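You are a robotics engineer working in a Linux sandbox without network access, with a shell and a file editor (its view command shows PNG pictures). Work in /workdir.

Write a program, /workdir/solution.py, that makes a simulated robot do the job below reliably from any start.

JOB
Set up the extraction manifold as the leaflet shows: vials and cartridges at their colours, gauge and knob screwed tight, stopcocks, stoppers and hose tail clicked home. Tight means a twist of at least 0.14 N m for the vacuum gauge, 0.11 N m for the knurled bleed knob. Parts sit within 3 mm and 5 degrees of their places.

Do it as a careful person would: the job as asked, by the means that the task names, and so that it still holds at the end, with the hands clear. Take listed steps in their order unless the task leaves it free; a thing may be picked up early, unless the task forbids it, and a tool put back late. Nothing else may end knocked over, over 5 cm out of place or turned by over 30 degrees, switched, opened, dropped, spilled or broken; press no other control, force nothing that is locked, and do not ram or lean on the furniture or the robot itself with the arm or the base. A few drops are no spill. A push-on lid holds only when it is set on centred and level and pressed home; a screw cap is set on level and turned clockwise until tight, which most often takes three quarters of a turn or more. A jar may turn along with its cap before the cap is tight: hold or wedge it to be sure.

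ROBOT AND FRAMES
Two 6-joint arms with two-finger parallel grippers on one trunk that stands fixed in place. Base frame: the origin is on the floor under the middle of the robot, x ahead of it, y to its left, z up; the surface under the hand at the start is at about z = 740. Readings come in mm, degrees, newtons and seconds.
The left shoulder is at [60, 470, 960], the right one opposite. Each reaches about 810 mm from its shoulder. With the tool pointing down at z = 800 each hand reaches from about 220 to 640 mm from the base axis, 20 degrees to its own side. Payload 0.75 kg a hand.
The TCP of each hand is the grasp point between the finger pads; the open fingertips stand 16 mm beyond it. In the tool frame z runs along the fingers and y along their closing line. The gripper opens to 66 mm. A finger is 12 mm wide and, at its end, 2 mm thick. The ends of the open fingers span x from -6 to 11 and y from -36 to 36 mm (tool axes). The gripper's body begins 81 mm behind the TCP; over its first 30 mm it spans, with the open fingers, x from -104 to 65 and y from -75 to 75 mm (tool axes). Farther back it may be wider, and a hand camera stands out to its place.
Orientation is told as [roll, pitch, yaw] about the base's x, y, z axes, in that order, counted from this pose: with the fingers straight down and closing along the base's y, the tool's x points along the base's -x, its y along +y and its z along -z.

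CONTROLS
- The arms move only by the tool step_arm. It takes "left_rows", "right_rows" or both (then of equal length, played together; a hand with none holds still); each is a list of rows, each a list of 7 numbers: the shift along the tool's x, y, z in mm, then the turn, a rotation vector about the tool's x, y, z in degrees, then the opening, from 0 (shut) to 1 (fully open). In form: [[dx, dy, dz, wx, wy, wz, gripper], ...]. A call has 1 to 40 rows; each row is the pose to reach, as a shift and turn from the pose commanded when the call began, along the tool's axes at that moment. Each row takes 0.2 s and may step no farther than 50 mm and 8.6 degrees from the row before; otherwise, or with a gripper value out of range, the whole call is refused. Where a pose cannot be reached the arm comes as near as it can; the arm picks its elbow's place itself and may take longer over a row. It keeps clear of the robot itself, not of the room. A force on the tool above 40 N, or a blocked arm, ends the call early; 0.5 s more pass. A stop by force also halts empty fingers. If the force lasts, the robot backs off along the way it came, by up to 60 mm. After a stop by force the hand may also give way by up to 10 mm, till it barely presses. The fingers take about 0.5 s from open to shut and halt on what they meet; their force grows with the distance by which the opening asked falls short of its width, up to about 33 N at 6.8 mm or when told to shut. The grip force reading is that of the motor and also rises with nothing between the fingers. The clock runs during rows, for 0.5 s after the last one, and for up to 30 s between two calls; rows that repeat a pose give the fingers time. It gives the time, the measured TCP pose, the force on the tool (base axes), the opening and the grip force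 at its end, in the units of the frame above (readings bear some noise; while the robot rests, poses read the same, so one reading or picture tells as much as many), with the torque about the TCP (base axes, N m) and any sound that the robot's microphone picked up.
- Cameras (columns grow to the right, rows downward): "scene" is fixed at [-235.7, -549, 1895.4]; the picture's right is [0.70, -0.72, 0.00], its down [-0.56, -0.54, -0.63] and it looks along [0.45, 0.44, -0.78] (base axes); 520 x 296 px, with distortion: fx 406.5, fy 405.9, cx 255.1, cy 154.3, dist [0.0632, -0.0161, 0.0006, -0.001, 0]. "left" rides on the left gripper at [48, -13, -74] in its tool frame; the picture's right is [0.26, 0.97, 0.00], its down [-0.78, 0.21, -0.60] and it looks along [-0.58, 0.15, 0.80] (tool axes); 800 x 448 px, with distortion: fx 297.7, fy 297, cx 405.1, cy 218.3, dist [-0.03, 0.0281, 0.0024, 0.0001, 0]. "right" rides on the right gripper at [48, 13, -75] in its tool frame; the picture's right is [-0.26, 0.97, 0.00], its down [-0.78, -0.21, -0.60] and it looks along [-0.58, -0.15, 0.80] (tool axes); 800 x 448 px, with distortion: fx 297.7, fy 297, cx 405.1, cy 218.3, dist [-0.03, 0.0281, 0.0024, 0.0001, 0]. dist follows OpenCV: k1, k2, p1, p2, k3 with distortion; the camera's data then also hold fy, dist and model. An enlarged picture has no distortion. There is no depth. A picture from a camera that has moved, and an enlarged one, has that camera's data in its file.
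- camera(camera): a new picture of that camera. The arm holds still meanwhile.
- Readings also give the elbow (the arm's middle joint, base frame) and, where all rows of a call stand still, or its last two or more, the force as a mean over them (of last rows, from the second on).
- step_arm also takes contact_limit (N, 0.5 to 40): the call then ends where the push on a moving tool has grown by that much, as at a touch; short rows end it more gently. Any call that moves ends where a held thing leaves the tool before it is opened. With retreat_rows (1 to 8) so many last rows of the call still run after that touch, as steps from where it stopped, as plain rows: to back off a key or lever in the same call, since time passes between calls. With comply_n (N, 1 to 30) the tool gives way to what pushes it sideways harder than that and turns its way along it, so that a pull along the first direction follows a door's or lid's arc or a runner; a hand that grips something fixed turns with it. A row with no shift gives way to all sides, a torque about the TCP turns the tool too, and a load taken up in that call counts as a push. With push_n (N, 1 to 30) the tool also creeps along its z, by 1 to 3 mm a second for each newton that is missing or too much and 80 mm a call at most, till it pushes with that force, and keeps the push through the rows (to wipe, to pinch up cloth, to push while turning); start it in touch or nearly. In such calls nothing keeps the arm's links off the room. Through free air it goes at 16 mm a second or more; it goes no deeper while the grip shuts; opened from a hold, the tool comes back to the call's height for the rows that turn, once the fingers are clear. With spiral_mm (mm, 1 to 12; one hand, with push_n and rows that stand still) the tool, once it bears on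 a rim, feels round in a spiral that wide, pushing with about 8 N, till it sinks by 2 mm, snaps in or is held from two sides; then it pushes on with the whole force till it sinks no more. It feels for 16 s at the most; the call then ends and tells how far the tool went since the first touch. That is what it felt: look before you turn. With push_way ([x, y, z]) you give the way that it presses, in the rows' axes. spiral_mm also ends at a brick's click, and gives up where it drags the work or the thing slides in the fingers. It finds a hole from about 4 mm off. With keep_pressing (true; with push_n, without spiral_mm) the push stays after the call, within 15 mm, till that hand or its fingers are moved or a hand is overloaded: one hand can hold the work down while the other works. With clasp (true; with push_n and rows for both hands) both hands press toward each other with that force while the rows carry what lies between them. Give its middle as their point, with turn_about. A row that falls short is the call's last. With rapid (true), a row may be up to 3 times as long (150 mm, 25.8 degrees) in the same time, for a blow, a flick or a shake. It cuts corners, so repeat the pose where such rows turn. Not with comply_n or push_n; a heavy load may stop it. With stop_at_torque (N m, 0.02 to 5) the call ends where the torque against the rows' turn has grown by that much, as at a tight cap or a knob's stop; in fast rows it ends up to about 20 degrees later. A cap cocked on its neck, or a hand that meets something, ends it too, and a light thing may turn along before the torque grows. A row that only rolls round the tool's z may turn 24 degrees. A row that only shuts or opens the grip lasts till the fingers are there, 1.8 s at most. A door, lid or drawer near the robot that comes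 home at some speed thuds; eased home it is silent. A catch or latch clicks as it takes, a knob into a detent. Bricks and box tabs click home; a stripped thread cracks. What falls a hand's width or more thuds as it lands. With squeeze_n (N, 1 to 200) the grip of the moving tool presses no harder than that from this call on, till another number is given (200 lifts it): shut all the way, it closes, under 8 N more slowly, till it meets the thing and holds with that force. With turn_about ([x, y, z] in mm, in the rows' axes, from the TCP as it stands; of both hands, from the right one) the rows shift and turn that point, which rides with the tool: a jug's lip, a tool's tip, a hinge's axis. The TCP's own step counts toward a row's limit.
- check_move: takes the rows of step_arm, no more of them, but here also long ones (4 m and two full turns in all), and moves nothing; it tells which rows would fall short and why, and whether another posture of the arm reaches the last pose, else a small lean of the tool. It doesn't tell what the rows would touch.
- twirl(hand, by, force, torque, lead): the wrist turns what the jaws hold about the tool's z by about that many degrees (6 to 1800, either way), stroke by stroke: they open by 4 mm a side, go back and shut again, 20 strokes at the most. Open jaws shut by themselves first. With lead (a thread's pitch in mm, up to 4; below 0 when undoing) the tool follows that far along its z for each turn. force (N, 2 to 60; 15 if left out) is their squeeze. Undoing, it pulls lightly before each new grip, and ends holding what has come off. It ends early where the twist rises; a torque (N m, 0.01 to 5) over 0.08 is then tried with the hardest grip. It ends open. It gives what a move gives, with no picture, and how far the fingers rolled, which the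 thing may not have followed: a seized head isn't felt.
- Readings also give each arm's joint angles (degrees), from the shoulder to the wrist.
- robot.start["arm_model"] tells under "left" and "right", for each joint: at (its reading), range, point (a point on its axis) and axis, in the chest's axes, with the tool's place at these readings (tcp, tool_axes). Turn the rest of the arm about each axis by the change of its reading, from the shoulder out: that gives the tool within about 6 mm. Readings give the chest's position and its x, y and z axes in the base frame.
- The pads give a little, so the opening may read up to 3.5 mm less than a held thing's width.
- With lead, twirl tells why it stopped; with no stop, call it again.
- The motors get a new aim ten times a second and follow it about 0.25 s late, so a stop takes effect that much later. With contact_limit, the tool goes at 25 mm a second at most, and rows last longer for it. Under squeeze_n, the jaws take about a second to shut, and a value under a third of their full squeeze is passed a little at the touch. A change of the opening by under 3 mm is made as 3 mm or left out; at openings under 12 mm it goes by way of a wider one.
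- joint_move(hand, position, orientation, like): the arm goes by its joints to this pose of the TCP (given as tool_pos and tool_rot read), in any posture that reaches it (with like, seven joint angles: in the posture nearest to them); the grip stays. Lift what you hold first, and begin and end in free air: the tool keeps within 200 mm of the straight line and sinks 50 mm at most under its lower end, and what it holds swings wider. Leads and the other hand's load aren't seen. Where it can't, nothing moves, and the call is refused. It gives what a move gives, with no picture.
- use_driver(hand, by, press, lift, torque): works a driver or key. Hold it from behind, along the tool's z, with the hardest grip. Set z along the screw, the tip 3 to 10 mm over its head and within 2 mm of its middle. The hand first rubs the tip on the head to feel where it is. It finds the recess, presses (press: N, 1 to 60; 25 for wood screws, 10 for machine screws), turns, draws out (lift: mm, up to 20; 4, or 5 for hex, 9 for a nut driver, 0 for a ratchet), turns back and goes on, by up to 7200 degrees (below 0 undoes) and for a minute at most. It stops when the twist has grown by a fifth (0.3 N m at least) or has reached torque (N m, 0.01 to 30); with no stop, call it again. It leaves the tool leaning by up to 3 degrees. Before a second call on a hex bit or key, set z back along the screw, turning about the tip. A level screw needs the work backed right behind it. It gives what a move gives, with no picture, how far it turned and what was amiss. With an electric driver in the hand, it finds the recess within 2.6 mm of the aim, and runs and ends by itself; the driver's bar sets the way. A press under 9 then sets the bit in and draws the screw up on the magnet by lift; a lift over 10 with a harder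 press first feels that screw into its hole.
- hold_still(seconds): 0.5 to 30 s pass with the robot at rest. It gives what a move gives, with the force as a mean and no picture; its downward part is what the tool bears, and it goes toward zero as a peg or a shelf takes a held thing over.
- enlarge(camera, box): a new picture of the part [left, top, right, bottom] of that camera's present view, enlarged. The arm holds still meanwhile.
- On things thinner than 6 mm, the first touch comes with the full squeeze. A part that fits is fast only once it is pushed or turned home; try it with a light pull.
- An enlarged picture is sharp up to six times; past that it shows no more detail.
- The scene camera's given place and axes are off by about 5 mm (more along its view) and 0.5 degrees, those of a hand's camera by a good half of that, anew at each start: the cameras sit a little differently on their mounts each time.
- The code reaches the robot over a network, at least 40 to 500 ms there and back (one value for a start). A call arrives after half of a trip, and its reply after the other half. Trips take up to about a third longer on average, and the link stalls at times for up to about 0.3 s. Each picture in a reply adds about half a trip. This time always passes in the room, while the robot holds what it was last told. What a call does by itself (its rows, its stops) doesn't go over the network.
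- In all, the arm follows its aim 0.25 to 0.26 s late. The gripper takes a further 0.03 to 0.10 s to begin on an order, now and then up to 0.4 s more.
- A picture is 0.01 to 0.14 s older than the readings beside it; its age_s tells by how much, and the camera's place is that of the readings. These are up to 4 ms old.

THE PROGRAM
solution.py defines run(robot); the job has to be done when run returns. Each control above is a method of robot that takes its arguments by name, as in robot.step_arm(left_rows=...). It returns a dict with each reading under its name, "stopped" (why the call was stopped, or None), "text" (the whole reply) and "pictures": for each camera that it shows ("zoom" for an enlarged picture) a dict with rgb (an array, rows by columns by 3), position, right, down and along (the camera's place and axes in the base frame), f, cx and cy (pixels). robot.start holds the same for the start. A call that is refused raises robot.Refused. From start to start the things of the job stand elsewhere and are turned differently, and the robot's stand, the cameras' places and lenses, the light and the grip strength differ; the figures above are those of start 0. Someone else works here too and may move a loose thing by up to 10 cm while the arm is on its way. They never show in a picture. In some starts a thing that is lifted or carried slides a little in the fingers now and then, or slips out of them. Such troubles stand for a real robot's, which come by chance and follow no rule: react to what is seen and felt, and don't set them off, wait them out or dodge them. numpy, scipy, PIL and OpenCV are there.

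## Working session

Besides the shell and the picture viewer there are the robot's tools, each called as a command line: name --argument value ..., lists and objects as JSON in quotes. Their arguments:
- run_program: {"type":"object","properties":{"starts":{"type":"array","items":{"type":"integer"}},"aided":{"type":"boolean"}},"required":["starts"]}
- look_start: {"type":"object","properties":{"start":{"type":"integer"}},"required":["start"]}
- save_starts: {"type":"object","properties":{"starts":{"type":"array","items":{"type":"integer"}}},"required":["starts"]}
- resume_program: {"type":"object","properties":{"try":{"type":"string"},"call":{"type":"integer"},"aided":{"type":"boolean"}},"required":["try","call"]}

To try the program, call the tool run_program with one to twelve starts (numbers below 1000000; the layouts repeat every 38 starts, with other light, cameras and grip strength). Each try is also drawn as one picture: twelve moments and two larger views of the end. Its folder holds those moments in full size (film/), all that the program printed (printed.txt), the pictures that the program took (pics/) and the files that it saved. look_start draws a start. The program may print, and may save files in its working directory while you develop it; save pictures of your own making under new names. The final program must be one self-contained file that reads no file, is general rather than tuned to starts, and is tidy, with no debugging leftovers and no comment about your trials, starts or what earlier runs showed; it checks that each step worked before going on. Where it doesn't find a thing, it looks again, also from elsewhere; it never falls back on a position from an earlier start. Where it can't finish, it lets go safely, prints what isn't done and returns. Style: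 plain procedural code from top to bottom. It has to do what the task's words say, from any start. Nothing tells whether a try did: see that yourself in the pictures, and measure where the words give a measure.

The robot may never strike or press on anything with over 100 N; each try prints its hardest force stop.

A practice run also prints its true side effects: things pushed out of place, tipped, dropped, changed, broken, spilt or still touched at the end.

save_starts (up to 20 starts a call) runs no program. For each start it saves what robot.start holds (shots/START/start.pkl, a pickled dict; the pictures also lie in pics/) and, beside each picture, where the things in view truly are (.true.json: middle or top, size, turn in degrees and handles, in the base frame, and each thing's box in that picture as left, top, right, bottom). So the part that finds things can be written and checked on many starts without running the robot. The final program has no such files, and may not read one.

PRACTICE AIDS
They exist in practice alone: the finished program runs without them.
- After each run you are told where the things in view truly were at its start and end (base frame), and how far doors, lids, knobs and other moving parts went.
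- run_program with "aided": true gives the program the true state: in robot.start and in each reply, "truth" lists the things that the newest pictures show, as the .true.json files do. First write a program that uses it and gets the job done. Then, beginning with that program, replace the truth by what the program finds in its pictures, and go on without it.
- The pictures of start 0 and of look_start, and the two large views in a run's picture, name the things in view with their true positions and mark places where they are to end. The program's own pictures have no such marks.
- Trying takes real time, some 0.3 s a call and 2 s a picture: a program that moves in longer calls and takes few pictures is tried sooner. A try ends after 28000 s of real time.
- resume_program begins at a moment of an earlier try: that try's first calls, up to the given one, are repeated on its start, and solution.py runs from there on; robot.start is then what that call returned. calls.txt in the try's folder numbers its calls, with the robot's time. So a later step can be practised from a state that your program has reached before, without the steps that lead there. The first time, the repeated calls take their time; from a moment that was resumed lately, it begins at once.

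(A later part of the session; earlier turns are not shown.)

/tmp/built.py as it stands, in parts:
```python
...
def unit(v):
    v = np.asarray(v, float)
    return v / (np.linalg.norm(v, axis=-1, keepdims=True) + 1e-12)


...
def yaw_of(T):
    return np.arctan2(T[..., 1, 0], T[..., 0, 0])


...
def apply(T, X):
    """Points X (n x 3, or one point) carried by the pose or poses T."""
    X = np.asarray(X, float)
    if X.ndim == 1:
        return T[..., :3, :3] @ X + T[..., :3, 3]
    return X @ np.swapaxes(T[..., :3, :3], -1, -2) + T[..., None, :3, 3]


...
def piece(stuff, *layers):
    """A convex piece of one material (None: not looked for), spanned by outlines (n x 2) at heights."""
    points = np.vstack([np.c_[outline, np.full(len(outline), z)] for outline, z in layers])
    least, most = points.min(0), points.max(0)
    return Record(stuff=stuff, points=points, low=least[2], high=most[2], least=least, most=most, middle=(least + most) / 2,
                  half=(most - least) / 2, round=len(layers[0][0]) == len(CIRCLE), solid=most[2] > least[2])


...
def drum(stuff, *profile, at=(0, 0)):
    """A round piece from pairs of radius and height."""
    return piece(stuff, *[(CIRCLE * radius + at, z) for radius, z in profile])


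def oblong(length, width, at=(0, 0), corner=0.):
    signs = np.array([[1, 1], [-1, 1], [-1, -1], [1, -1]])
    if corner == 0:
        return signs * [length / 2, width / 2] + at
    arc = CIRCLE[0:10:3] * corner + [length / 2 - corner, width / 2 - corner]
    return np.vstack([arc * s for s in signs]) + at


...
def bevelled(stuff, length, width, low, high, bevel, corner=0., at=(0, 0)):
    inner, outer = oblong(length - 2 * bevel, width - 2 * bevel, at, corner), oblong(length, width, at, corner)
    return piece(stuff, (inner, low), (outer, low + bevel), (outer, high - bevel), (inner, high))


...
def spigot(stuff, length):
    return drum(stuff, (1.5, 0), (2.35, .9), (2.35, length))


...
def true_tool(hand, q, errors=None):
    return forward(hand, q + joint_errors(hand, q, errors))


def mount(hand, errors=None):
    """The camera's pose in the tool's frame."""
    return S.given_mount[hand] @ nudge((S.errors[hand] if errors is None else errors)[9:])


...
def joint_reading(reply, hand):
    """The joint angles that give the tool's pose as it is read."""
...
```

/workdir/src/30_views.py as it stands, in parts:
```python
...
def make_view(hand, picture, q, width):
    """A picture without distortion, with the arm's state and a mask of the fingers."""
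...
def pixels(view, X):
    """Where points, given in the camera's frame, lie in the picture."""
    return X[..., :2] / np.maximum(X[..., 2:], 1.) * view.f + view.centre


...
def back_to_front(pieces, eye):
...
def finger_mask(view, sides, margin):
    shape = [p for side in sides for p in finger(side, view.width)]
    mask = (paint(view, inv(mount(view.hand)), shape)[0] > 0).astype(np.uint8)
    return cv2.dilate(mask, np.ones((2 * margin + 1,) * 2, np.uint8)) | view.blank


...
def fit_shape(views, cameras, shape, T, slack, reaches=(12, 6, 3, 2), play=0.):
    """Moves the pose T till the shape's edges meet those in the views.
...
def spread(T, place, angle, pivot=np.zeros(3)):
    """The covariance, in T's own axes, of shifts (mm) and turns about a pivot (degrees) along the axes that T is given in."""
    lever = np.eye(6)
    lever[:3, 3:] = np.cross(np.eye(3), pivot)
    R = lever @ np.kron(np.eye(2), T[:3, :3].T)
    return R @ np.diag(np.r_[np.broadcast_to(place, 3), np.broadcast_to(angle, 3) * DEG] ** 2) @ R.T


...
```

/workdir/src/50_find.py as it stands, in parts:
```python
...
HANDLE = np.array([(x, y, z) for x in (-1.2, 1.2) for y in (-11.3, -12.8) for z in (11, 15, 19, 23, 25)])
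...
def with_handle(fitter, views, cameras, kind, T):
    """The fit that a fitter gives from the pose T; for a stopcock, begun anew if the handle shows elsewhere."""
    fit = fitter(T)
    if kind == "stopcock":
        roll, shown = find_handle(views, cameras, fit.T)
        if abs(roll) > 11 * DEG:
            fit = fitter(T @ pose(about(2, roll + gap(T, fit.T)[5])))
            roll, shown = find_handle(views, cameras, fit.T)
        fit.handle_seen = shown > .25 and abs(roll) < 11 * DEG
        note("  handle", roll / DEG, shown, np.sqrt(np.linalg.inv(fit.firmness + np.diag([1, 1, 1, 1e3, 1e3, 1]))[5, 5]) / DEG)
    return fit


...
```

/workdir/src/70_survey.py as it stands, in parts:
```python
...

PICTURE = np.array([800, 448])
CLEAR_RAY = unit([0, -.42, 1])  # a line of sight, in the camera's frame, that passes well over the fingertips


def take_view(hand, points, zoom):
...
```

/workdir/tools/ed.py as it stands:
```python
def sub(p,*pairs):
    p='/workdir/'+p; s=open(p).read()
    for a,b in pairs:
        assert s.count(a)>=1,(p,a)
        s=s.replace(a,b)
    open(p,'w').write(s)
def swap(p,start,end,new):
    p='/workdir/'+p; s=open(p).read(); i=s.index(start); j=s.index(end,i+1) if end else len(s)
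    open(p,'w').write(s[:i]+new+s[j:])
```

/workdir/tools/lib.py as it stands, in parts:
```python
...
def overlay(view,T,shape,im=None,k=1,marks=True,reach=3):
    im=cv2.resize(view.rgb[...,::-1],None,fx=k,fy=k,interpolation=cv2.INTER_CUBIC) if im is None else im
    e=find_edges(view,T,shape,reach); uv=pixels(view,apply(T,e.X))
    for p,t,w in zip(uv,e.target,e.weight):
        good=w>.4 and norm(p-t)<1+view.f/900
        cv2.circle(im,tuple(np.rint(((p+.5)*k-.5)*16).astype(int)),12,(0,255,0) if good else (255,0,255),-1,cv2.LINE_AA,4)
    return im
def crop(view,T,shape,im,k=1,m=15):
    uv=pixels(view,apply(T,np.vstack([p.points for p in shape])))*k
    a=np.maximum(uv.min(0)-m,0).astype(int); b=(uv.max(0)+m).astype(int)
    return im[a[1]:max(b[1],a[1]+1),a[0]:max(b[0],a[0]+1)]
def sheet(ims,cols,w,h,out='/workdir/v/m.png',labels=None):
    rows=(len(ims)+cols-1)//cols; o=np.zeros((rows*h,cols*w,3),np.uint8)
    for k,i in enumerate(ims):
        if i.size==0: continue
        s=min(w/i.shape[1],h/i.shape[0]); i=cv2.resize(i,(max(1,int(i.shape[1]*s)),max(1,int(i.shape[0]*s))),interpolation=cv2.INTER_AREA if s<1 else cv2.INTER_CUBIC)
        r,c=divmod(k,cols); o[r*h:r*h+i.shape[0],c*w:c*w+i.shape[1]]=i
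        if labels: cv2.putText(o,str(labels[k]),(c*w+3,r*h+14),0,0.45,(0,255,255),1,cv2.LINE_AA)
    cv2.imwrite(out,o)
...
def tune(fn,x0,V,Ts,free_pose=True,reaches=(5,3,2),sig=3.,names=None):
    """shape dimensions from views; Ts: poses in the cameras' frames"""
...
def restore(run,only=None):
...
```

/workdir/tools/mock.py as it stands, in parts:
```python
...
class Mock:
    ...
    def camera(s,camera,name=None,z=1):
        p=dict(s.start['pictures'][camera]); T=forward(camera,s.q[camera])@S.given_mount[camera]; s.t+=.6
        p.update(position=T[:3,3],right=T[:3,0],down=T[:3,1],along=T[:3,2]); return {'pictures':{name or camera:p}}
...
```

View /workdir/v/m.png

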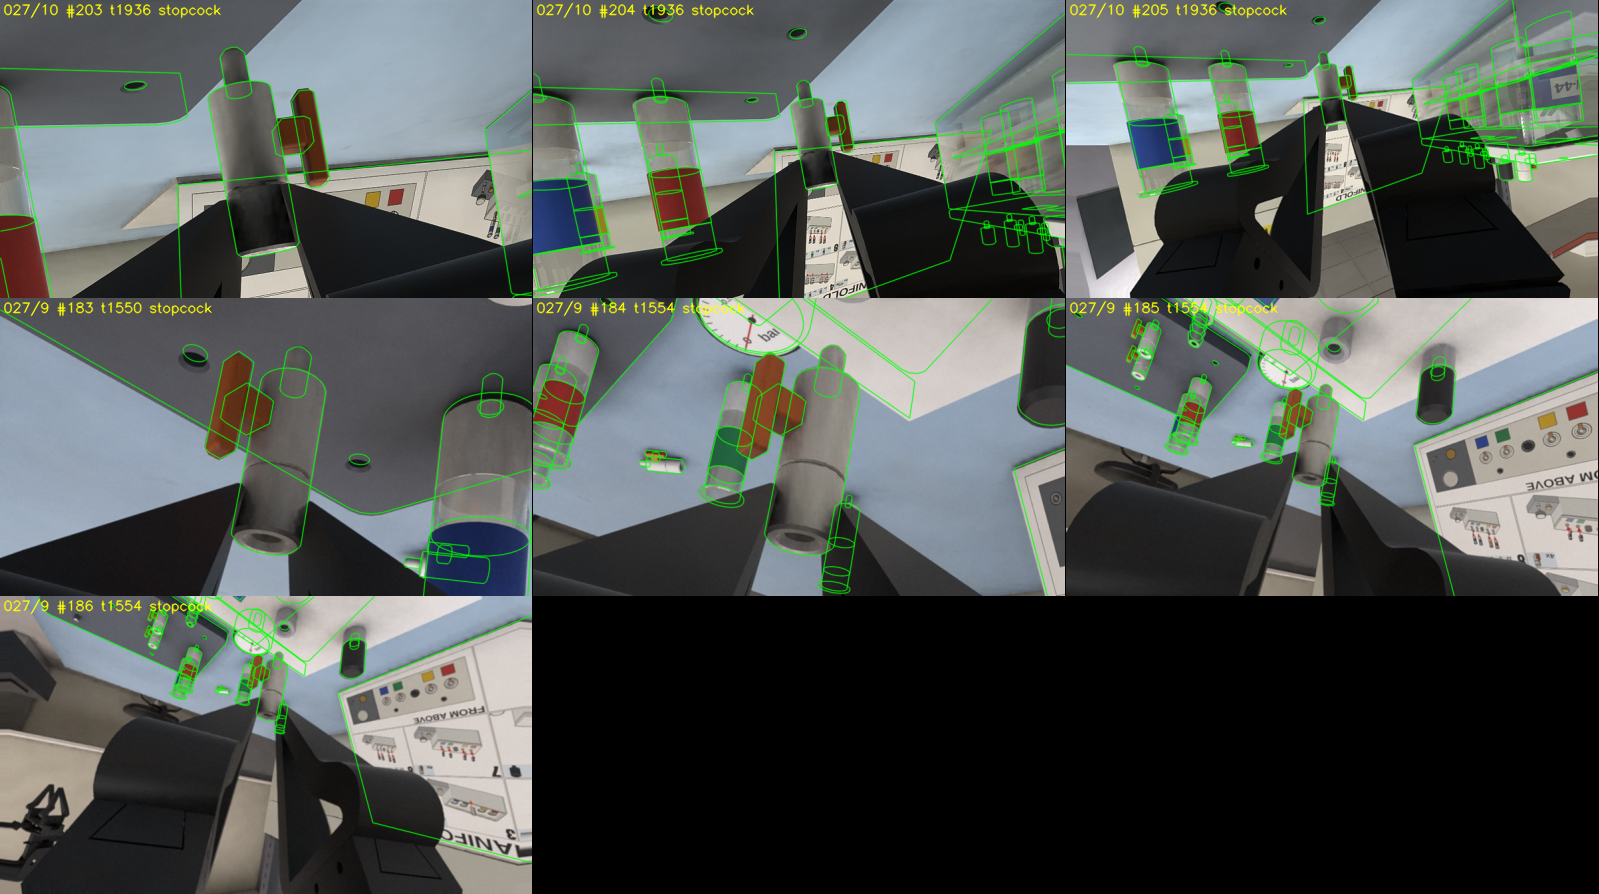

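```bash
cd /workdir && sed -n 30,226p src/30_views.py; sed -n 1,62p src/20_shapes.py
```

```text
def learn_colours(hand, gain):
    """Tabulates, for a camera with this cast, how much each colour looks like each material."""
    rgb = np.indices((64, 64, 64), np.float32).reshape(3, -1) * 4 + 1.5
    r, g, b = rgb * np.float32(gain)[:, None] + 12
    tinted = np.maximum(np.clip((250 - rgb.max(0)) / 10, 0, 1), rgb.min(0) < 205)
    tones = np.log((r + g + b) / 3), tinted * np.log(r / g), tinted * np.log(b / g)
    table = []
    for looks in MATERIALS.values():
        beyond = np.min([sum(((t - t.clip(low, high)) / fall) ** 2 for t, (low, high, fall) in zip(tones, ranges))
                         for ranges in looks], 0)
        table.append((255 / (1 + .25 * beyond) ** 2).astype(np.uint8))
    S.gain[hand] = gain
    S.likeness[hand] = np.array(table)


def colour_codes(rgb):
    levels = rgb.astype(np.int32) >> 2
    return levels[..., 0] << 12 | levels[..., 1] << 6 | levels[..., 2]


def suits(hand, codes, inner, outer):
    """From -1 to 1: how much more colours look like the inner material than like the outer one."""
    return (S.likeness[hand][inner, codes] - S.likeness[hand][outer, codes].astype(np.float32)) / 255


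def make_view(hand, picture, q, width):
    """A picture without distortion, with the arm's state and a mask of the fingers."""
    rgb, f = np.ascontiguousarray(picture["rgb"]), float(picture["f"])
    centre = np.array([picture["cx"], picture["cy"]], float)
    blank = np.zeros(rgb.shape[:2], np.uint8)
    if np.any(picture.get("dist", 0)):
        lens, plain = (np.array([[f, 0, centre[0]], [0, fy, centre[1]], [0, 0, 1]]) for fy in (picture.get("fy", f), f))
        maps = cv2.initUndistortRectifyMap(lens, np.array(picture["dist"], float), None, plain, blank.shape[::-1], cv2.CV_32F)
        rgb = cv2.remap(rgb, *maps, cv2.INTER_CUBIC, borderMode=cv2.BORDER_REPLICATE)
        blank = cv2.remap(blank, *maps, cv2.INTER_NEAREST, borderValue=1)
    view = Record(hand=hand, rgb=rgb, blank=blank, f=f, centre=centre, q=np.array(q), width=width, maps={})
    view.hidden = finger_mask(view, (-1, 1), 3)
    return view


def pixels(view, X):
    """Where points, given in the camera's frame, lie in the picture."""
    return X[..., :2] / np.maximum(X[..., 2:], 1.) * view.f + view.centre


def sample(image, uv):
    uv = np.asarray(uv, np.float32)
    flat = uv.reshape(-1, uv.shape[-2], 2)
    values = cv2.remap(image, flat[..., 0], flat[..., 1], cv2.INTER_LINEAR, borderMode=cv2.BORDER_REPLICATE)
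    return values.reshape(uv.shape[:-1] + image.shape[2:])


def look_up(image, uv, outside):
    u, v = np.moveaxis(np.rint(uv).astype(int), -1, 0)
    inside = (u >= 2) & (u < image.shape[1] - 2) & (v >= 2) & (v < image.shape[0] - 2)
    return np.where(inside, image[v * inside, u * inside], outside)


def back_to_front(pieces, eye):
    least, most = np.array([p.least for p in pieces]), np.array([p.most for p in pieces])
    beyond = least[:, None] >= most - .005
    before = (beyond & (eye > most)).any(2) | (beyond.transpose(1, 0, 2) & (eye < least)).any(2)
    before = before & ~before.T | ((most[:, 2] == least[:, 2]) & (eye[2] > most[:, 2]))[:, None] & (np.arange(len(pieces)) == 0)
    before[0, 0] = False
    left, order = list(range(len(pieces))), []
    while left:
        order.append(pieces[left.pop(int(before[left][:, left].sum(1).argmin()))])
    return order


def paint(view, T, shape):
    """Draws a shape whose pose in the camera's frame is T: which piece each pixel shows, and their outlines."""
    order = back_to_front([p for p in shape if p.stuff], inv(T)[:3, 3])
    labels, outlines = np.zeros(view.rgb.shape[:2], np.uint8), []
    for p in order:
        X = apply(T, p.points)
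        ahead = X[:, 2] > 4
        if ahead.sum() < 3:
            continue
        uv = pixels(view, X[ahead])
        hull = cv2.convexHull(uv.astype(np.float32), returnPoints=False)[:, 0]
        outlines.append((p.stuff, p.points[ahead][hull], uv[hull]))
        cv2.fillConvexPoly(labels, np.rint(uv[hull].clip(-2e4, 2e4) * 16).astype(np.int32), len(outlines), shift=4)
    return labels, outlines


def finger_mask(view, sides, margin):
    shape = [p for side in sides for p in finger(side, view.width)]
    mask = (paint(view, inv(mount(view.hand)), shape)[0] > 0).astype(np.uint8)
    return cv2.dilate(mask, np.ones((2 * margin + 1,) * 2, np.uint8)) | view.blank


def outline_marks(view, T, shape, spacing):
    """Points along the edges that the shape should show, with their outward normals and both sides' materials."""
    labels, outlines = paint(view, T, shape)
    found = []
    for k, (_, X, uv) in enumerate(outlines):
        X, uv = np.vstack([X, X[:1]]), np.vstack([uv, uv[:1]])
        steps = np.diff(uv, axis=0)
        way = np.r_[0, np.cumsum(norm(steps))]
        count = int(np.clip(way[-1] / spacing, 10, 600))
        at = (np.arange(count) + .5) * way[-1] / count
        side = np.minimum(np.searchsorted(way, at) - 1, len(steps) - 1)
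        share = ((at - way[side]) / (norm(steps)[side] + 1e-9))[:, None]
        found.append(np.c_[X[side] * (1 - share) + X[side + 1] * share, unit(steps[side] @ [[0, -1], [1, 0]]),
                           np.full(count, k + 1)])
    found = np.vstack(found) if found else np.zeros((0, 6))
    X, normal, label = found[:, :3], found[:, 3:5], found[:, 5].astype(int)
    uv = pixels(view, apply(T, X))
    inner, outer = look_up(labels, uv - 1.5 * normal, 255), look_up(labels, uv + 1.5 * normal, 255)
    stuffs = np.full(256, -1)
    stuffs[1:len(outlines) + 1] = [STUFF[o[0]] for o in outlines]
    keep = (inner == label) & (outer < label) & (stuffs[inner] != stuffs[outer]) & (look_up(view.hidden, uv, 1) == 0)
    inner, outer = stuffs[inner[keep]], stuffs[outer[keep]]
    return X[keep], uv[keep], normal[keep], inner, np.where(outer < 0, AROUND[inner], outer)


def find_edges(view, T, shape, reach):
    """Seeks each expected edge within reach (pixels) along its normal."""
    X, uv, normal, inner, outer = outline_marks(view, T, shape, max(5., min(reach, 10)))
    edges = Record(X=X, normal=normal, target=uv, weight=np.zeros(len(X)), offset=np.zeros(len(X)))
    if len(X) == 0:
        return edges
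    step = max(.5, reach / 12)
    pad, half = max(2, int(round(2.5 / step)) + 1), max(1, int(round(1 / step)))
    s = np.arange(-int(reach / step) - pad, int(reach / step) + pad + 1) * step
    track = uv[:, None] + normal[:, None] * s[:, None]
    along = (normal @ [[0, 1], [-1, 0]])[:, None] * 1.2
    rgb = sum(sample(view.rgb, track + k * along).astype(np.float32) for k in (-1, 0, 1)) / 3
    fit = suits(view.hand, colour_codes(rgb), inner[:, None], outer[:, None])
    shut = look_up(view.hidden, track, 1) > 0
    rgb *= S.gain[view.hand].astype(np.float32)
    slope, light_slope = (norm((v[:, 2 * half:] - v[:, :-2 * half])[:, pad - half:half - pad]) for v in (rgb, rgb ** 1.5))
    change = np.clip(fit[:, :-2 * pad] - fit[:, 2 * pad:], 0, 1.2) * (fit[:, :-2 * pad] > -.3)
    farther = np.maximum.accumulate(np.pad(slope, ((0, 0), (0, pad + half)))[:, ::-1], 1)[:, ::-1][:, pad + half:]
    outermost = (outer == STUFF["ground"]) * FAINT[inner]
    change = np.maximum(change, outermost[:, None] / (1 + (farther / 12) ** 2))
    change = change * ~(shut[:, :-2 * pad] | shut[:, 2 * pad:])
    s = s[pad:-pad]
    best = (change * slope / (slope + 30) / (1 + .5 * (s / reach) ** 2)).argmax(1)
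    near = abs(s - s[best][:, None]) <= max(1.6, step)
    mass = (np.maximum(light_slope - .6 * (light_slope * near).max(1)[:, None], 0) + 1e-9) * near
    edges.offset = (mass * s).sum(1) / mass.sum(1)
    edges.target = uv + normal * edges.offset[:, None]
    edges.weight = np.clip(change[np.arange(len(X)), best] * 2 - .2, 0, 1) * np.clip((slope * near).max(1) / 10 - .5, 0, 1)
    return edges


def edge_equations(view, T, edges):
    """How far the edges lie off, and how that changes with a small shift and turn of the thing in its own axes."""
    X = apply(T, edges.X)
    miss = dot(edges.target - pixels(view, X), edges.normal)
    pull = np.c_[edges.normal, -dot(edges.normal, X[:, :2]) / X[:, 2]] * (view.f / X[:, 2:]) @ T[:3, :3]
    return miss, np.c_[pull, np.cross(edges.X, pull)]


def fit_shape(views, cameras, shape, T, slack, reaches=(12, 6, 3, 2), play=0.):
    """Moves the pose T till the shape's edges meet those in the views.

    slack (6 x 6) is the covariance of T, and play (mm) is by how much the views may disagree. Gives the pose, the share of the edges
    that agree with it in each view, and how firmly they hold it (6 x 6)."""
    first, prior, girth = T, np.linalg.inv(slack), shape[0].half[:2].max()
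    for reach in reaches:
        found = [find_edges(v, inv(C) @ T, shape, reach) for v, C in zip(views, cameras)]
        for scale in (.6 * reach, .3 * reach, .18 * reach, .18 * reach):
            firmness, pull, shares, counts = np.zeros((6, 6)), np.zeros(6), [], []
            for v, C, edges in zip(views, cameras, found):
                miss, J = edge_equations(v, inv(C) @ T, edges)
                w = edges.weight / (1 + (miss / scale) ** 2) ** 1.5 / max(.6, .4 * reach) ** 2
                own, sight, blur = J.T @ (J * w[:, None]), apply(inv(T), C[:3, 3]), np.zeros((6, 6))
                blur[:3, :3] = np.eye(3) * (.6 * play) ** 2 + np.outer(sight, sight) * (.07 / girth) ** 2  # sizes are not exact
                trust = np.linalg.inv(np.eye(6) + own @ blur)
                firmness += trust @ own
                pull += trust @ J.T @ (w * miss)
                shares.append((edges.weight * (abs(miss) < 1 + v.f / 900 + play * v.f / norm(T[:3, 3] - C[:3, 3]))).sum() / (len(miss) + 3))
                counts.append(len(miss))
            T = T @ nudge(np.linalg.solve(firmness + prior, pull - prior @ gap(first, T)))
    return Record(T=T, counts=np.array(counts), firmness=firmness,
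                  share=np.dot(shares, counts) / (sum(counts) + 5))


def spread(T, place, angle, pivot=np.zeros(3)):
    """The covariance, in T's own axes, of shifts (mm) and turns about a pivot (degrees) along the axes that T is given in."""
    lever = np.eye(6)
    lever[:3, 3:] = np.cross(np.eye(3), pivot)
    R = lever @ np.kron(np.eye(2), T[:3, :3].T)
    return R @ np.diag(np.r_[np.broadcast_to(place, 3), np.broadcast_to(angle, 3) * DEG] ** 2) @ R.T


def masked(view, things):
    """The view with all that the things cover marked as hidden."""
    camera, hidden = inv(camera_of(view)), view.hidden
    for thing in things:
        hidden = hidden | cv2.dilate(np.minimum(paint(view, camera @ thing.T, thing.shape)[0], 1), np.ones((9, 9), np.uint8))
    return Record(**{**vars(view), "hidden": hidden, "maps": {}})


# ------------------------------------------------------------------ the shapes of things

TABLE = 740.
COLOUR_PLACES = {"red": -84., "yellow": -40., "green": 40., "blue": 84.}
CIRCLE = 1.002 * np.stack([np.cos(np.arange(36) * 10 * DEG), np.sin(np.arange(36) * 10 * DEG)], 1)


def piece(stuff, *layers):
    """A convex piece of one material (None: not looked for), spanned by outlines (n x 2) at heights."""
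    points = np.vstack([np.c_[outline, np.full(len(outline), z)] for outline, z in layers])
    least, most = points.min(0), points.max(0)
    return Record(stuff=stuff, points=points, low=least[2], high=most[2], least=least, most=most, middle=(least + most) / 2,
                  half=(most - least) / 2, round=len(layers[0][0]) == len(CIRCLE), solid=most[2] > least[2])


def hollow(outline):
    """A piece that is seen but not touched."""
    outline.solid = False
    return outline


def drum(stuff, *profile, at=(0, 0)):
    """A round piece from pairs of radius and height."""
    return piece(stuff, *[(CIRCLE * radius + at, z) for radius, z in profile])


def oblong(length, width, at=(0, 0), corner=0.):
    signs = np.array([[1, 1], [-1, 1], [-1, -1], [1, -1]])
    if corner == 0:
        return signs * [length / 2, width / 2] + at
    arc = CIRCLE[0:10:3] * corner + [length / 2 - corner, width / 2 - corner]
    return np.vstack([arc * s for s in signs]) + at


def finger(side, width):
    """One finger of a gripper that is so far open, in the tool's frame: its blade and its knuckle."""
    def layer(x0, x1, y0, y1, z):
        return oblong(x1 - x0, y1 - y0, ((x0 + x1) / 2, side * (width + y0 + y1) / 2)), z
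    waist = layer(-21.3, 18, 5, 25.7, -38)
    knuckle = [layer(-26, 21.6 + 12 * np.cos(a), 6, 31, -57 - 12 * np.sin(a)) for a in np.arange(-3, 3) * .5]
    return [piece("black", layer(-2.7, 7.2, -.1, 1.7, 16.5), waist), piece("black", layer(-21.3, 10, 5, 25.7, -38), *knuckle)]


def bevelled(stuff, length, width, low, high, bevel, corner=0., at=(0, 0)):
    inner, outer = oblong(length - 2 * bevel, width - 2 * bevel, at, corner), oblong(length, width, at, corner)
    return piece(stuff, (inner, low), (outer, low + bevel), (outer, high - bevel), (inner, high))


def colour_squares(length, width, y, z):
    return [piece(colour, (oblong(length, width, (x, y)), z)) for colour, x in COLOUR_PLACES.items()]


def block(length, width, low, high, at=(0, 0), stuff=None):
    return piece(stuff, (oblong(length, width, at), low), (oblong(length, width, at), high))


def lattice(length, width, columns, rows, at=(0, 0), rim=False):
    points = np.stack(np.meshgrid(np.linspace(-.5, .5, columns), np.linspace(-.5, .5, rows)), -1).reshape(-1, 2)
    return points[(abs(points).max(1) > .49) | (not rim)] * [length, width] + at
```

```bash
cd /workdir; cat > tools/t_yaw.py <<'EOF'
"""dev: tool rotation during the last presses on stopcocks"""
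import sys; sys.path.insert(0,'/workdir/tools')
from lib import *
for run in sys.argv[1:]:
    D,V=restore(run,[]); L=D['log']
    for k,(name,kw,r,_) in enumerate(L):
        if 'snap' in str(r.get('heard')):
            v=[v for v in V if v.call<=k][-1]
            if v.held and v.held[0]=='stopcock':
                h=v.hand; G=v.held[1]; cov=[T for kk,T in v.T.values() if kk=='cover'][0]
                ys=[(yaw_of(true_tool(h,joint_reading(L[j][2],h))@G)-yaw_of(cov))/DEG for j in range(k-7,k+3) if h+'_tool_pos' in L[j][2]]
                sight=unit(apply(inv(G),mount(h)[:3,3])-[0,-12,18])
                print(run,round(r['time_s']),'port',apply(inv(cov),(true_tool(h,joint_reading(r,h))@G)[:3,3])[0].round(),'sight',sight.round(2),((np.array(ys)+180)%360-180).round(1))
EOF
python tools/t_yaw.py 027_start9 027_start10 027_start11
```

```text
027_start9 1697 port 85.0 sight [-0.33 -0.68  0.65] [0.  0.  0.  0.  0.  0.  0.  0.  0.2 0. ]
027_start9 1752 port 40.0 sight [-0.25 -0.58  0.78] [-0.1 -0.2 -0.3 -0.3 -0.3 -0.4 -0.4 -0.5 -0.3 -0.3]
027_start9 1809 port -40.0 sight [-0.52 -0.57  0.63] [-0.4 -0.2 -0.2 -0.1 -0.1 -0.2 -0.1 -0.  -0.1 -0.2]
027_start10 1760 port -85.0 sight [ 0.11 -0.46  0.88] [-0.5 -0.1 -0.5 -0.5 -0.5 -0.5 -0.3 -0.4 -0.4 -0.4]
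027_start10 1824 port -39.0 sight [-0.05 -0.62  0.78] [ 0.2  0.2 -0.3 -0.2 -0.2 -0.3 -0.4 -0.5 -0.6 -0.6]
027_start10 1879 port 40.0 sight [0.89 0.45 0.05] [-0.1 -0.1 -0.4 -0.   0.   0.  -0.   0.2  0.1  0.1]
027_start10 2152 port 82.0 sight [ 0.08 -0.36  0.93] [-0.1 -0.1 -0.1 -0.1 -0.1 -0.1 -0.1 -0.1 -0.1 -0.1]
027_start11 1918 port 83.0 sight [ 0.34 -0.55  0.76] [0.1 0.3 0.4 0.4 0.4 0.4 0.3 0.5 0.6 0.5]
027_start11 1983 port 41.0 sight [-0.55 -0.66  0.5 ] [-0.2 -0.4 -0.4 -0.4 -0.4 -0.4 -0.5 -0.4 -0.5 -0.5]
027_start11 2037 port -42.0 sight [-0.58 -0.64  0.51] [0.5 0.6 0.6 0.6 0.5 0.4 0.4 0.3 0.3 0.3]
027_start11 2187 port -81.0 sight [-0.31 -0.68  0.67] [-0.8 -0.4 -0.5 -0.5 -0.5 -0.5 -0.3 -0.2 -0.3 -0.2]
```

```bash
cd /workdir && sed -n 63,158p src/20_shapes.py | cut -c1-200; sed -n 60,100p tools/lib.py | cut -c1-240
```

```text
PORTS = {colour: (x, 0.) for colour, x in COLOUR_PLACES.items()}
SPARE_PORTS = [(-62., 36.), (62., 36.)]
STUDS = {"gauge": (180.3, 28.2), "knob": (162.3, -32.), "hose tail": (208.3, -32.)}
TRAY_HOLES = [(x, y) for y in (90, 30) for x in (-66, -22, 22, 66)] + [(-66, -30), (-22, -30)]
TRAY_PEGS = [(50, -75), (-66, -88), (-16, -88)]
TRAY_TOP, BLOCK_TOP, RIM, COVER_TOP, COVER_UNDERSIDE, PORT_TOP, CARRIER_TOP = 18., 40., 115., 38., 26., 48., 42.


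def spigot(stuff, length):
    return drum(stuff, (1.5, 0), (2.35, .9), (2.35, length))


def cartridge(colour):
    return [drum(colour, (11.2, 44), (11.2, 70)), drum("milky", (3, 10), (11, 12.5), (11, 44)), spigot("milky", 10),
            drum("clear", (11, 70), (11, 83.8)), drum("clear", (13.5, 83.8), (13.5, 85))]


def vial(colour):
    return [drum(colour, (14.3, 43), (14.3, 77)), drum("clear", (14, 0), (14, 43)), drum("clear", (14, 77), (14, 92))]


SHAPES = {
    "chamber": [piece("block", *[(oblong(107.4 - 2 * b, 109.6 - 2 * b, (174.5, 0), 1.5), z) for b, z in ((0, .3), (0, 37.2), (2.9, 40))]),
                *[drum("brass", (3.8, BLOCK_TOP), (3.8, 49.5), (2.5, 50.9), at=STUDS[k]) for k in ("gauge", "knob")],
                drum("clear", (2.9, BLOCK_TOP), (2.9, 48.5), (1.9, 49.5), at=STUDS["hose tail"]),
                hollow(bevelled("clear", 240, 110, .5, 114.4, 1.1, 4.5)),
                block(240, 110, 0, 8), *[block(240, 8, 0, RIM, (0, y)) for y in (-51, 51)],
                *[block(8, 110, 0, RIM, (x, 0)) for x in (-116, 116)]],
    "cover": [bevelled("white", 240, 110, COVER_UNDERSIDE, COVER_TOP, 1.8), *colour_squares(26, 24, -36, COVER_TOP + .1),
              drum("black", (11.9, COVER_TOP + .2), (11.9, 61.5), (9.5, 64)),
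              *[drum("hole", (2.6, COVER_TOP + 8.7), at=at) for at in [*PORTS.values(), *SPARE_PORTS]],
              *[drum(None, (6, COVER_TOP), (6, PORT_TOP), at=at) for at in [*PORTS.values(), *SPARE_PORTS]],
              block(220, 90, 0, COVER_UNDERSIDE)],
    "carrier": [bevelled("white", 220, 90, CARRIER_TOP - .8, CARRIER_TOP, .3, 6), *colour_squares(26, 18, -31, CARRIER_TOP + .01),
                drum("pale", (9, CARRIER_TOP + .02), (9, 94), (7, 96)), block(220, 90, 0, CARRIER_TOP)],
    "tray": [bevelled("tray", 180, 240, 3.6, TRAY_TOP, .1, 8), *[drum("black", (3.05, TRAY_TOP - 1.2), at=at) for at in TRAY_HOLES],
             block(180, 240, 0, 4),
             *[drum(None, (3, TRAY_TOP), (3, TRAY_TOP + 10), at=at) for at in TRAY_PEGS]],
    "leaflet": [block(420, 297, -1, 0, stuff="pale"), block(420, 297, -70, -1)],
    "stopcock": [drum("milky", (6, 8), (6, 37.3), (5.2, 38.1)), spigot("milky", 8), bevelled("orange", 5.9, 6, 14.1, 20, .8, at=(0, -8.8)),
                 bevelled("orange", 4.1, 3.4, 9.05, 27.1, .7, at=(0, -12.28))],
    "stopper": [drum("black", (6.47, 8), (6.47, 24.45), (4.95, 26)), spigot("black", 8)],
    "hose tail": [drum("clear", (7.2, 0), (8, .8), (8, 13.6), (7.2, 14.4)), drum("clear", (4, 14.4), (4, 20.3)),
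                  *[drum("clear", (5, z), (3.5, z + 5.9)) for z in (20.3, 26.2, 32.1)], drum("hole", (1.95, 38.01))],
    "knob": [drum("brass", (12.2, 12), (13, 12.8), (13, 22.9), (12, 24)), drum("brass", (8.4, 0), (8.95, .55), (8.95, 12))],
    "gauge": [drum("black", (22, 15.6), (22, 35.7), (20.7, 37)), drum("pale", (19.55, 37.01)), drum("brass", (8.1, 0), (8.1, 15.6))],
    **{colour + " cartridge": cartridge(colour) for colour in COLOUR_PLACES},
    **{colour + " vial": vial(colour) for colour in COLOUR_PLACES},
}
LEAFLET_LEAN = about(0, 63 * DEG)
# What the large things look like from above: groups of material, weight, height and points.
PATTERNS = {
    "chamber": [("block", 1, BLOCK_TOP, lattice(70, 85, 4, 4, (178, 0))),
                ("table", .7, BLOCK_TOP, np.r_[lattice(70, 150, 3, 2, (180, 0)), lattice(0, 80, 1, 3, (248, 0))]),
                ("brass", .4, BLOCK_TOP + 7, [STUDS["gauge"]]), ("brass", .4, BLOCK_TOP + 7, [STUDS["knob"]]),
                ("glass", .3, 60, lattice(180, 60, 4, 2))],
    "cover": [("white", 1, COVER_TOP, lattice(225, 98, 6, 3, rim=True)),
              ("white", -1, COVER_TOP, lattice(270, 140, 6, 3, rim=True)), ("black", .4, 55, [(0, 0)]),
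              *[(colour, .4, COVER_TOP, [(x, -36)]) for colour, x in COLOUR_PLACES.items()]],
    "carrier": [("white", 1, CARRIER_TOP, lattice(208, 78, 6, 3, rim=True)),
                ("white", -1, CARRIER_TOP, lattice(245, 115, 6, 3, rim=True)), ("black", -.8, 55, [(0, 0)]),
                *[(colour, .4, CARRIER_TOP, [(x, -31)]) for colour, x in COLOUR_PLACES.items()]],
    "tray": [("tray", 1, TRAY_TOP, lattice(160, 220, 5, 6)), ("table", .7, TRAY_TOP, lattice(215, 275, 5, 6, rim=True))],
    "leaflet": [*[("pale", .25, 132.3 + y * np.sin(63 * DEG), lattice(400, 0, 9, 1, (0, y * np.cos(63 * DEG))))
                  for y in (-138, -70, 30, 138)],
                ("table", .5, 0, lattice(400, 0, 9, 1, (0, -82))), ("pale", -.4, 30, lattice(450, 0, 2, 1, (0, -52)))],
}


def rest(kind, name, tilt, roll=0., sunk=0.):
    """A way for a part to rest: its pose over the spot below its middle, with its top leaning toward x."""
    R = about(1, tilt * DEG) @ about(2, roll * DEG)
    X = np.vstack([p.points for p in SHAPES[kind]]) @ R.T
    middle = R @ [0, 0, HEIGHT[kind] / 2]
    return Record(name=name, T=pose(R, [-middle[0], -middle[1], -X[:, 2].min() - sunk]), sunk=sunk,
                  round=tilt in (0, 180) and kind != "stopcock")


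def family(kind):
    return kind.split()[-1] if kind.split()[0] in COLOUR_PLACES else kind


PLATES = ("chamber", "tray", "cover", "carrier")
HEIGHT = {kind: max(p.high for p in shape) for kind, shape in SHAPES.items()}
STANCES = {
    "vial": [("upright", 0), ("lying", 90)],
    "cartridge": [("upright", 0), ("plugged", 0, 0, 10), ("lying", 88.3), ("inverted", 180)],
    "stopcock": [("plugged", 0, 0, 8), ("lying", 90, 19), ("lying", 90, 161)],
    "stopper": [("plugged", 0, 0, 8), ("lying", 90), ("inverted", 180)],
    "gauge": [("upright", 0), ("inverted", 180), ("leaning", 50), ("lying", 90)],
    "knob": [("upright", 0), ("inverted", 180), ("lying", 90), ("leaning", 67)],
    "hose tail": [("upright", 0), ("lying", 90), ("leaning", 97)],
}
RESTS = {kind: [rest(kind, *stance) for stance in STANCES[family(kind)]] for kind in SHAPES if family(kind) in STANCES}
PART_COUNTS = {kind: {"stopcock": 4, "stopper": 2}.get(kind, 1) for kind in RESTS}
                H=cv2.convexHull(pixels(v,apply(T,p.points)).astype(np.float32)); return np.array([cv2.pointPolygonTest(H,(float(a),float(b)),True) for a,b in uv])
            D=np.array([dist(p) for p in sh]); own=abs(D).argmin(0); J=np.zeros((len(uv),n))
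            for j in range(n):
                for i,p in enumerate(var[j]):
                    if (own==i).any() and not np.array_equal(p.points,sh[i].points): J[own==i,j]=((dist(p)-D[i])/.05)[own==i]
            w=e.weight/(1+(miss/(reach/3))**2); A=np.c_[J,Jp]; H=A.T@(A*w[:,None]); b=A.T@(w*miss)
            if free_pose:
                K=H[:n,n:]@np.linalg.inv(H[n:,n:]+np.linalg.inv(spread(T,5,2))); N+=H[:n,:n]-K@H[n:,:n]; g+=b[:n]-K@b[n:]
            else: N+=H[:n,:n]; g+=b[:n]
            res+=list(abs(miss[e.weight>.5]))
        x=x+np.linalg.solve(N,g)
    print('tuned',x,'+-',np.sqrt(np.diag(np.linalg.inv(N)))*.5,'res',np.round(np.median(res),2),len(res))
    return x,Ts
def restore(run,only=None):
    D=pickle.load(open(f'/workdir/runs/{run}/log.pkl','rb')); S.__dict__.clear(); S.__dict__.update(D['state']); S.likeness={}
    for h in S.gain: learn_colours(h,S.gain[h])
    V=[]
    for d in D['views']:
        v=Record(**{k:x for k,x in d.items() if k not in('png','blank')}); v.maps={}; V.append(v)
        if 'png' in d: v.rgb=cv2.imdecode(d['png'],1); v.blank=np.unpackbits(d['blank']).reshape(448,800); v.hidden=finger_mask(v,(-1,1),3)
        elif only is None or v.n in only: im=cv2.imread(f'/workdir/runs/{run}/views/{v.n}.png',-1); v.rgb=im[...,:3].copy(); v.blank=im[...,3].copy(); v.hidden=finger_mask(v,(-1,1),3)
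    S.views=[V[k] for k in D['kept']]
    for t in S.things: t.shape=SHAPES[t.kind] if t.kind in SHAPES else t.shape
    return D,V
def report_cal(free=True,rows=True):
    if free:
        for t in S.things:
            if t.kind in PLATES: t.stay.slack=spread(t.T,[100,100,10],[.1,.1,50])
    calibrate(8)
    for h in HANDS: print(h,S.errors[h]*np.r_[[57.3]*9,1,1,1,[57.3]*3])
    print({t.kind:np.round(t.stay.T[2,3]-t.stay.height,1).item() for t in S.things if t.kind in PLATES})
    for s in S.sightings:
        if s.plate:
            m=gap(s.stay.T,true_tool(s.hand,s.q)@mount(s.hand)@s.seen); 
            if rows: print(s.hand,s.plate.kind,round(s.misfit,1),np.r_[s.stay.T[:3,:3]@m[:3],s.stay.T[:3,:3]@m[3:]/DEG],weight_torque(s.hand,s.q)[1:3])
    print('misfit',np.percentile([s.misfit for s in S.sightings],[50,80,100]))
def probe(*a): pass

def wrap(a): return (a + np.pi) % (2 * np.pi) - np.pi
EX,EY=np.eye(3)[:2]
def flipped(q):
```

```bash
cd /workdir && python - <<'EOF'
import sys; sys.path.insert(0,'tools')
from ed import *
swap('src/30_views.py','def paint(view, T, shape):','def finger_mask(','''def crossings(a, b, height_a, height_b):
    """Where the lines from points a to points b pass through height 0."""
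    return a + (b - a) * (height_a / (height_a - height_b + 1e-12))[..., None]


def outline_of(view, T, points):
    """The corners of a convex piece's outline, as far as it lies before the camera and within the picture."""
    depth = apply(T, points)[:, 2] - 4
    if depth.min() < 0:
        ahead = depth > 0
        points = np.vstack([points[ahead], *crossings(points[ahead, None], points[~ahead], depth[ahead, None], depth[~ahead])])
    if len(points) == 0:
        return points
    uv = pixels(view, apply(T, points))
    points = points[cv2.convexHull(uv.astype(np.float32), returnPoints=False)[:, 0]]
    for axis, sign in np.argwhere(np.c_[uv.min(0) < -20, uv.max(0) > PICTURE + 20]):
        X = apply(T, points)
        inside = (X[:, axis] * view.f + X[:, 2] * (view.centre[axis] + 20 - sign * (PICTURE[axis] + 40))) * (1 - 2 * sign)
        onward = crossings(points, np.roll(points, -1, 0), inside, np.roll(inside, -1))
        points = np.stack([points, onward], 1)[np.c_[inside > 0, (inside > 0) != np.roll(inside > 0, -1)]]
    return points


def paint(view, T, shape):
    """Draws a shape whose pose in the camera's frame is T: which piece each pixel shows, and their outlines."""
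    labels, outlines = np.zeros(view.rgb.shape[:2], np.uint8), []
    for p in back_to_front([p for p in shape if p.stuff], inv(T)[:3, 3]):
        X = outline_of(view, T, p.points)
        if len(X) > 2:
            outlines.append((p.stuff, X, pixels(view, apply(T, X))))
            cv2.fillConvexPoly(labels, np.rint(outlines[-1][2] * 16).astype(np.int32), len(outlines), shift=4)
    return labels, outlines


''')
sub('src/70_survey.py',("PICTURE = np.array([800, 448])\n",""))
sub('src/30_views.py',("def make_view(","PICTURE = np.array([800, 448])\n\n\ndef make_view("))
sub('src/50_find.py',("""        fit.handle_seen = shown > .25 and abs(roll) < 11 * DEG
""","""        side_on = all(abs(unit(apply(inv(fit.T), camera[:3, 3]) - HANDLE.mean(0))[0]) > .72 for camera in cameras)
        fit.handle_seen = shown > .25 and abs(roll) < 11 * DEG and not side_on
"""))
EOF
cat > tools/t_cock.py <<'EOF'
import sys; sys.path.insert(0,'/workdir/tools')
from lib import *
import lib
Vs=[];Ts=[]
for run in sys.argv[1:]:
    D,V=restore(run,[]); ns=[v.n for v in V if v.held and v.held[0]=='stopcock' and v.f>900]; D,V=restore(run,ns); vs=[];ts=[]
    for n in ns:
        v=V[n]; T=inv(mount(v.hand))@v.held[1]
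        f=fit_shape([v],[np.eye(4)],SHAPES['stopcock'],T,spread(T,2,3),(30,15,8,4,2))
        if f.share>.7: vs.append(v); ts.append(f.T)
    def fn(x): return [drum("milky", (x[0], x[1]), (x[0], 37.3), (5.2, 38.1)), spigot("milky", x[1]), bevelled("orange", x[2], 6, x[3], x[4], .8, at=(0, -8.8)),
                 bevelled("orange", x[5], x[7]-x[6], x[8], x[9], x[10], at=(0, -(x[6]+x[7])/2))]
    print(run,len(vs),[unit(inv(T)[:3,3]-[0,-12,18])[0].round(1).item() for T in ts])
    tune(fn,[6,8,5.9,14.1,20,4.1,10.58,13.98,9.05,27.1,.7],vs,ts,True,(4,3,2,2),.5)
EOF
python tools/t_cock.py 027_start9 027_start10 027_start11
```

```text
027_start9 10 [-0.8, -0.8, -0.6, -0.6, -0.3, -0.2, -0.5, -0.5, 0.8, 0.8]
tuned [ 6.01  7.93  5.67 13.97 20.29  4.06 10.59 13.87  8.9  26.99  0.67] +- [0.01 0.02 0.03 0.03 0.03 0.02 0.02 0.02 0.05 0.05 0.04] res 0.21 1536
027_start10 10 [0.1, 0.1, 0.6, 0.6, 0.6, 0.6, 0.6, 0.6, 0.1, 0.1]
tuned [ 6.01  7.94  5.63 13.73 20.45  4.36 10.59 13.76  8.79 27.06  0.48] +- [0.01 0.03 0.02 0.04 0.05 0.02 0.04 0.03 0.15 0.16 0.15] res 0.14 1199
027_start11 2 [0.1, 0.1]
tuned [ 6.06  7.99  5.9  14.1  20.    4.   10.58 13.9   9.05 27.05  0.75] +- [0.05 0.22 0.25 0.25 0.25 0.18 0.25 0.19 0.25 0.22 0.22] res 0.13 169
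```

```bash
cd /workdir && cat > tools/t_cock.py <<'EOF'
import sys; sys.path.insert(0,'/workdir/tools')
from lib import *
import lib
TRUE={'027_start9':[0,0,2],'027_start10':[0,-1,-4,1],'027_start11':[-1,2,2,2]}
def shape(x): return [drum("milky", (6, 8), (6, 37.3), (5.2, 38.1)), spigot("milky", 8), bevelled("orange", x[0], 6, x[1], x[2], x[3], at=(0, -8.8)),
                 bevelled("orange", x[4], x[6]-x[5], 9, 27, x[7], at=(0, -(x[5]+x[6])/2))]
def rod(r,y0,y1,z): 
    p=piece("orange",(oblong(2*r,y1-y0,(0,-(y0+y1)/2)),z-r),(oblong(2*r,y1-y0,(0,-(y0+y1)/2)),z+r)); p.points=np.vstack([np.c_[CIRCLE[::2,0]*r,np.full(18,-y),z+CIRCLE[::2,1]*r] for y in (y0,y1)]); return p
M={'old':SHAPES['stopcock'],'new':shape([5.65,13.9,20.35,.8,4.1,10.6,13.85,.6])}
M['rod']=M['new'][:2]+[rod(3.1,5.8,11.8,17.1),M['new'][3]]
M['noboss']=M['new'][:2]+[M['new'][3]]
ims=[]
for run in TRUE:
    D,V=restore(run,[]); L=D['log']; ns=[]
    for k,(name,kw,r,_) in enumerate(L):
        if 'snap' in str(r.get('heard')):
            v=[v for v in V if v.call<=k and v.held and v.f>600][-1]
            if [v for v in V if v.call<=k][-1].held and v.held[0]=='stopcock': ns.append((v.n,[w for w in V if w.call<=k][-1].n,[w for w in V if w.call>k][0].n))
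    D,V=restore(run,[n for t in ns for n in t])
    for (n,m,p),e in zip(ns,TRUE[run]):
        v=V[n]; G=V[m].held[1]; out=[]
        for name,sh in M.items():
            slack=spread(G,[2,.3,2],[.7,3,.7],apply(inv(G),PAD)); slack[5,5]+=(5*DEG)**2
            f=fit_shape([v],[mount(v.hand)],sh,G,slack,(20,10,6,3,2)); out.append(f'{name} {gap(G,f.T)[5]/DEG-e:5.1f} ({f.share:.2f})')
        ims.append(crop(v,inv(mount(v.hand))@G,sh,overlay(v,inv(mount(v.hand))@G,M['old'])))
        print(run,round(v.f),unit(apply(inv(G),mount(v.hand)[:3,3])-[0,-12,18])[0].round(2),e,*out)
sheet(ims,6,266,380)
EOF
python tools/t_cock.py
```

```text
027_start9 859 -0.33 0 old  -0.0 (0.88) new   0.3 (0.87) rod   0.3 (0.88) noboss   0.3 (0.78)
027_start9 926 -0.25 0 old  -0.0 (0.89) new   0.2 (0.91) rod   0.2 (0.89) noboss   0.2 (0.81)
027_start9 913 -0.52 2 old  -2.0 (0.86) new  -1.7 (0.90) rod  -1.7 (0.86) noboss  -1.7 (0.81)
027_start10 979 0.11 0 old   0.0 (0.88) new  -0.1 (0.89) rod  -0.1 (0.80) noboss  -0.2 (0.88)
027_start10 888 -0.05 -1 old   1.1 (0.83) new   0.2 (0.89) rod   1.6 (0.86) noboss   0.8 (0.88)
027_start10 745 0.89 -4 old   4.0 (0.88) new   4.9 (0.86) rod   5.0 (0.87) noboss   4.9 (0.83)
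027_start10 1045 0.08 1 old  -0.2 (0.82) new  -0.4 (0.85) rod  -0.8 (0.83) noboss  -0.4 (0.84)
027_start11 789 0.34 -1 old   1.0 (0.87) new   0.8 (0.88) rod   0.9 (0.83) noboss   0.9 (0.80)
027_start11 730 -0.55 2 old  -2.0 (0.83) new  -1.4 (0.90) rod  -1.4 (0.86) noboss  -1.4 (0.81)
027_start11 859 -0.58 2 old  -2.0 (0.87) new  -1.4 (0.93) rod  -1.4 (0.88) noboss  -1.4 (0.84)
027_start11 707 -0.31 2 old  -1.9 (0.86) new  -1.8 (0.89) rod  -1.8 (0.85) noboss  -1.8 (0.81)
```

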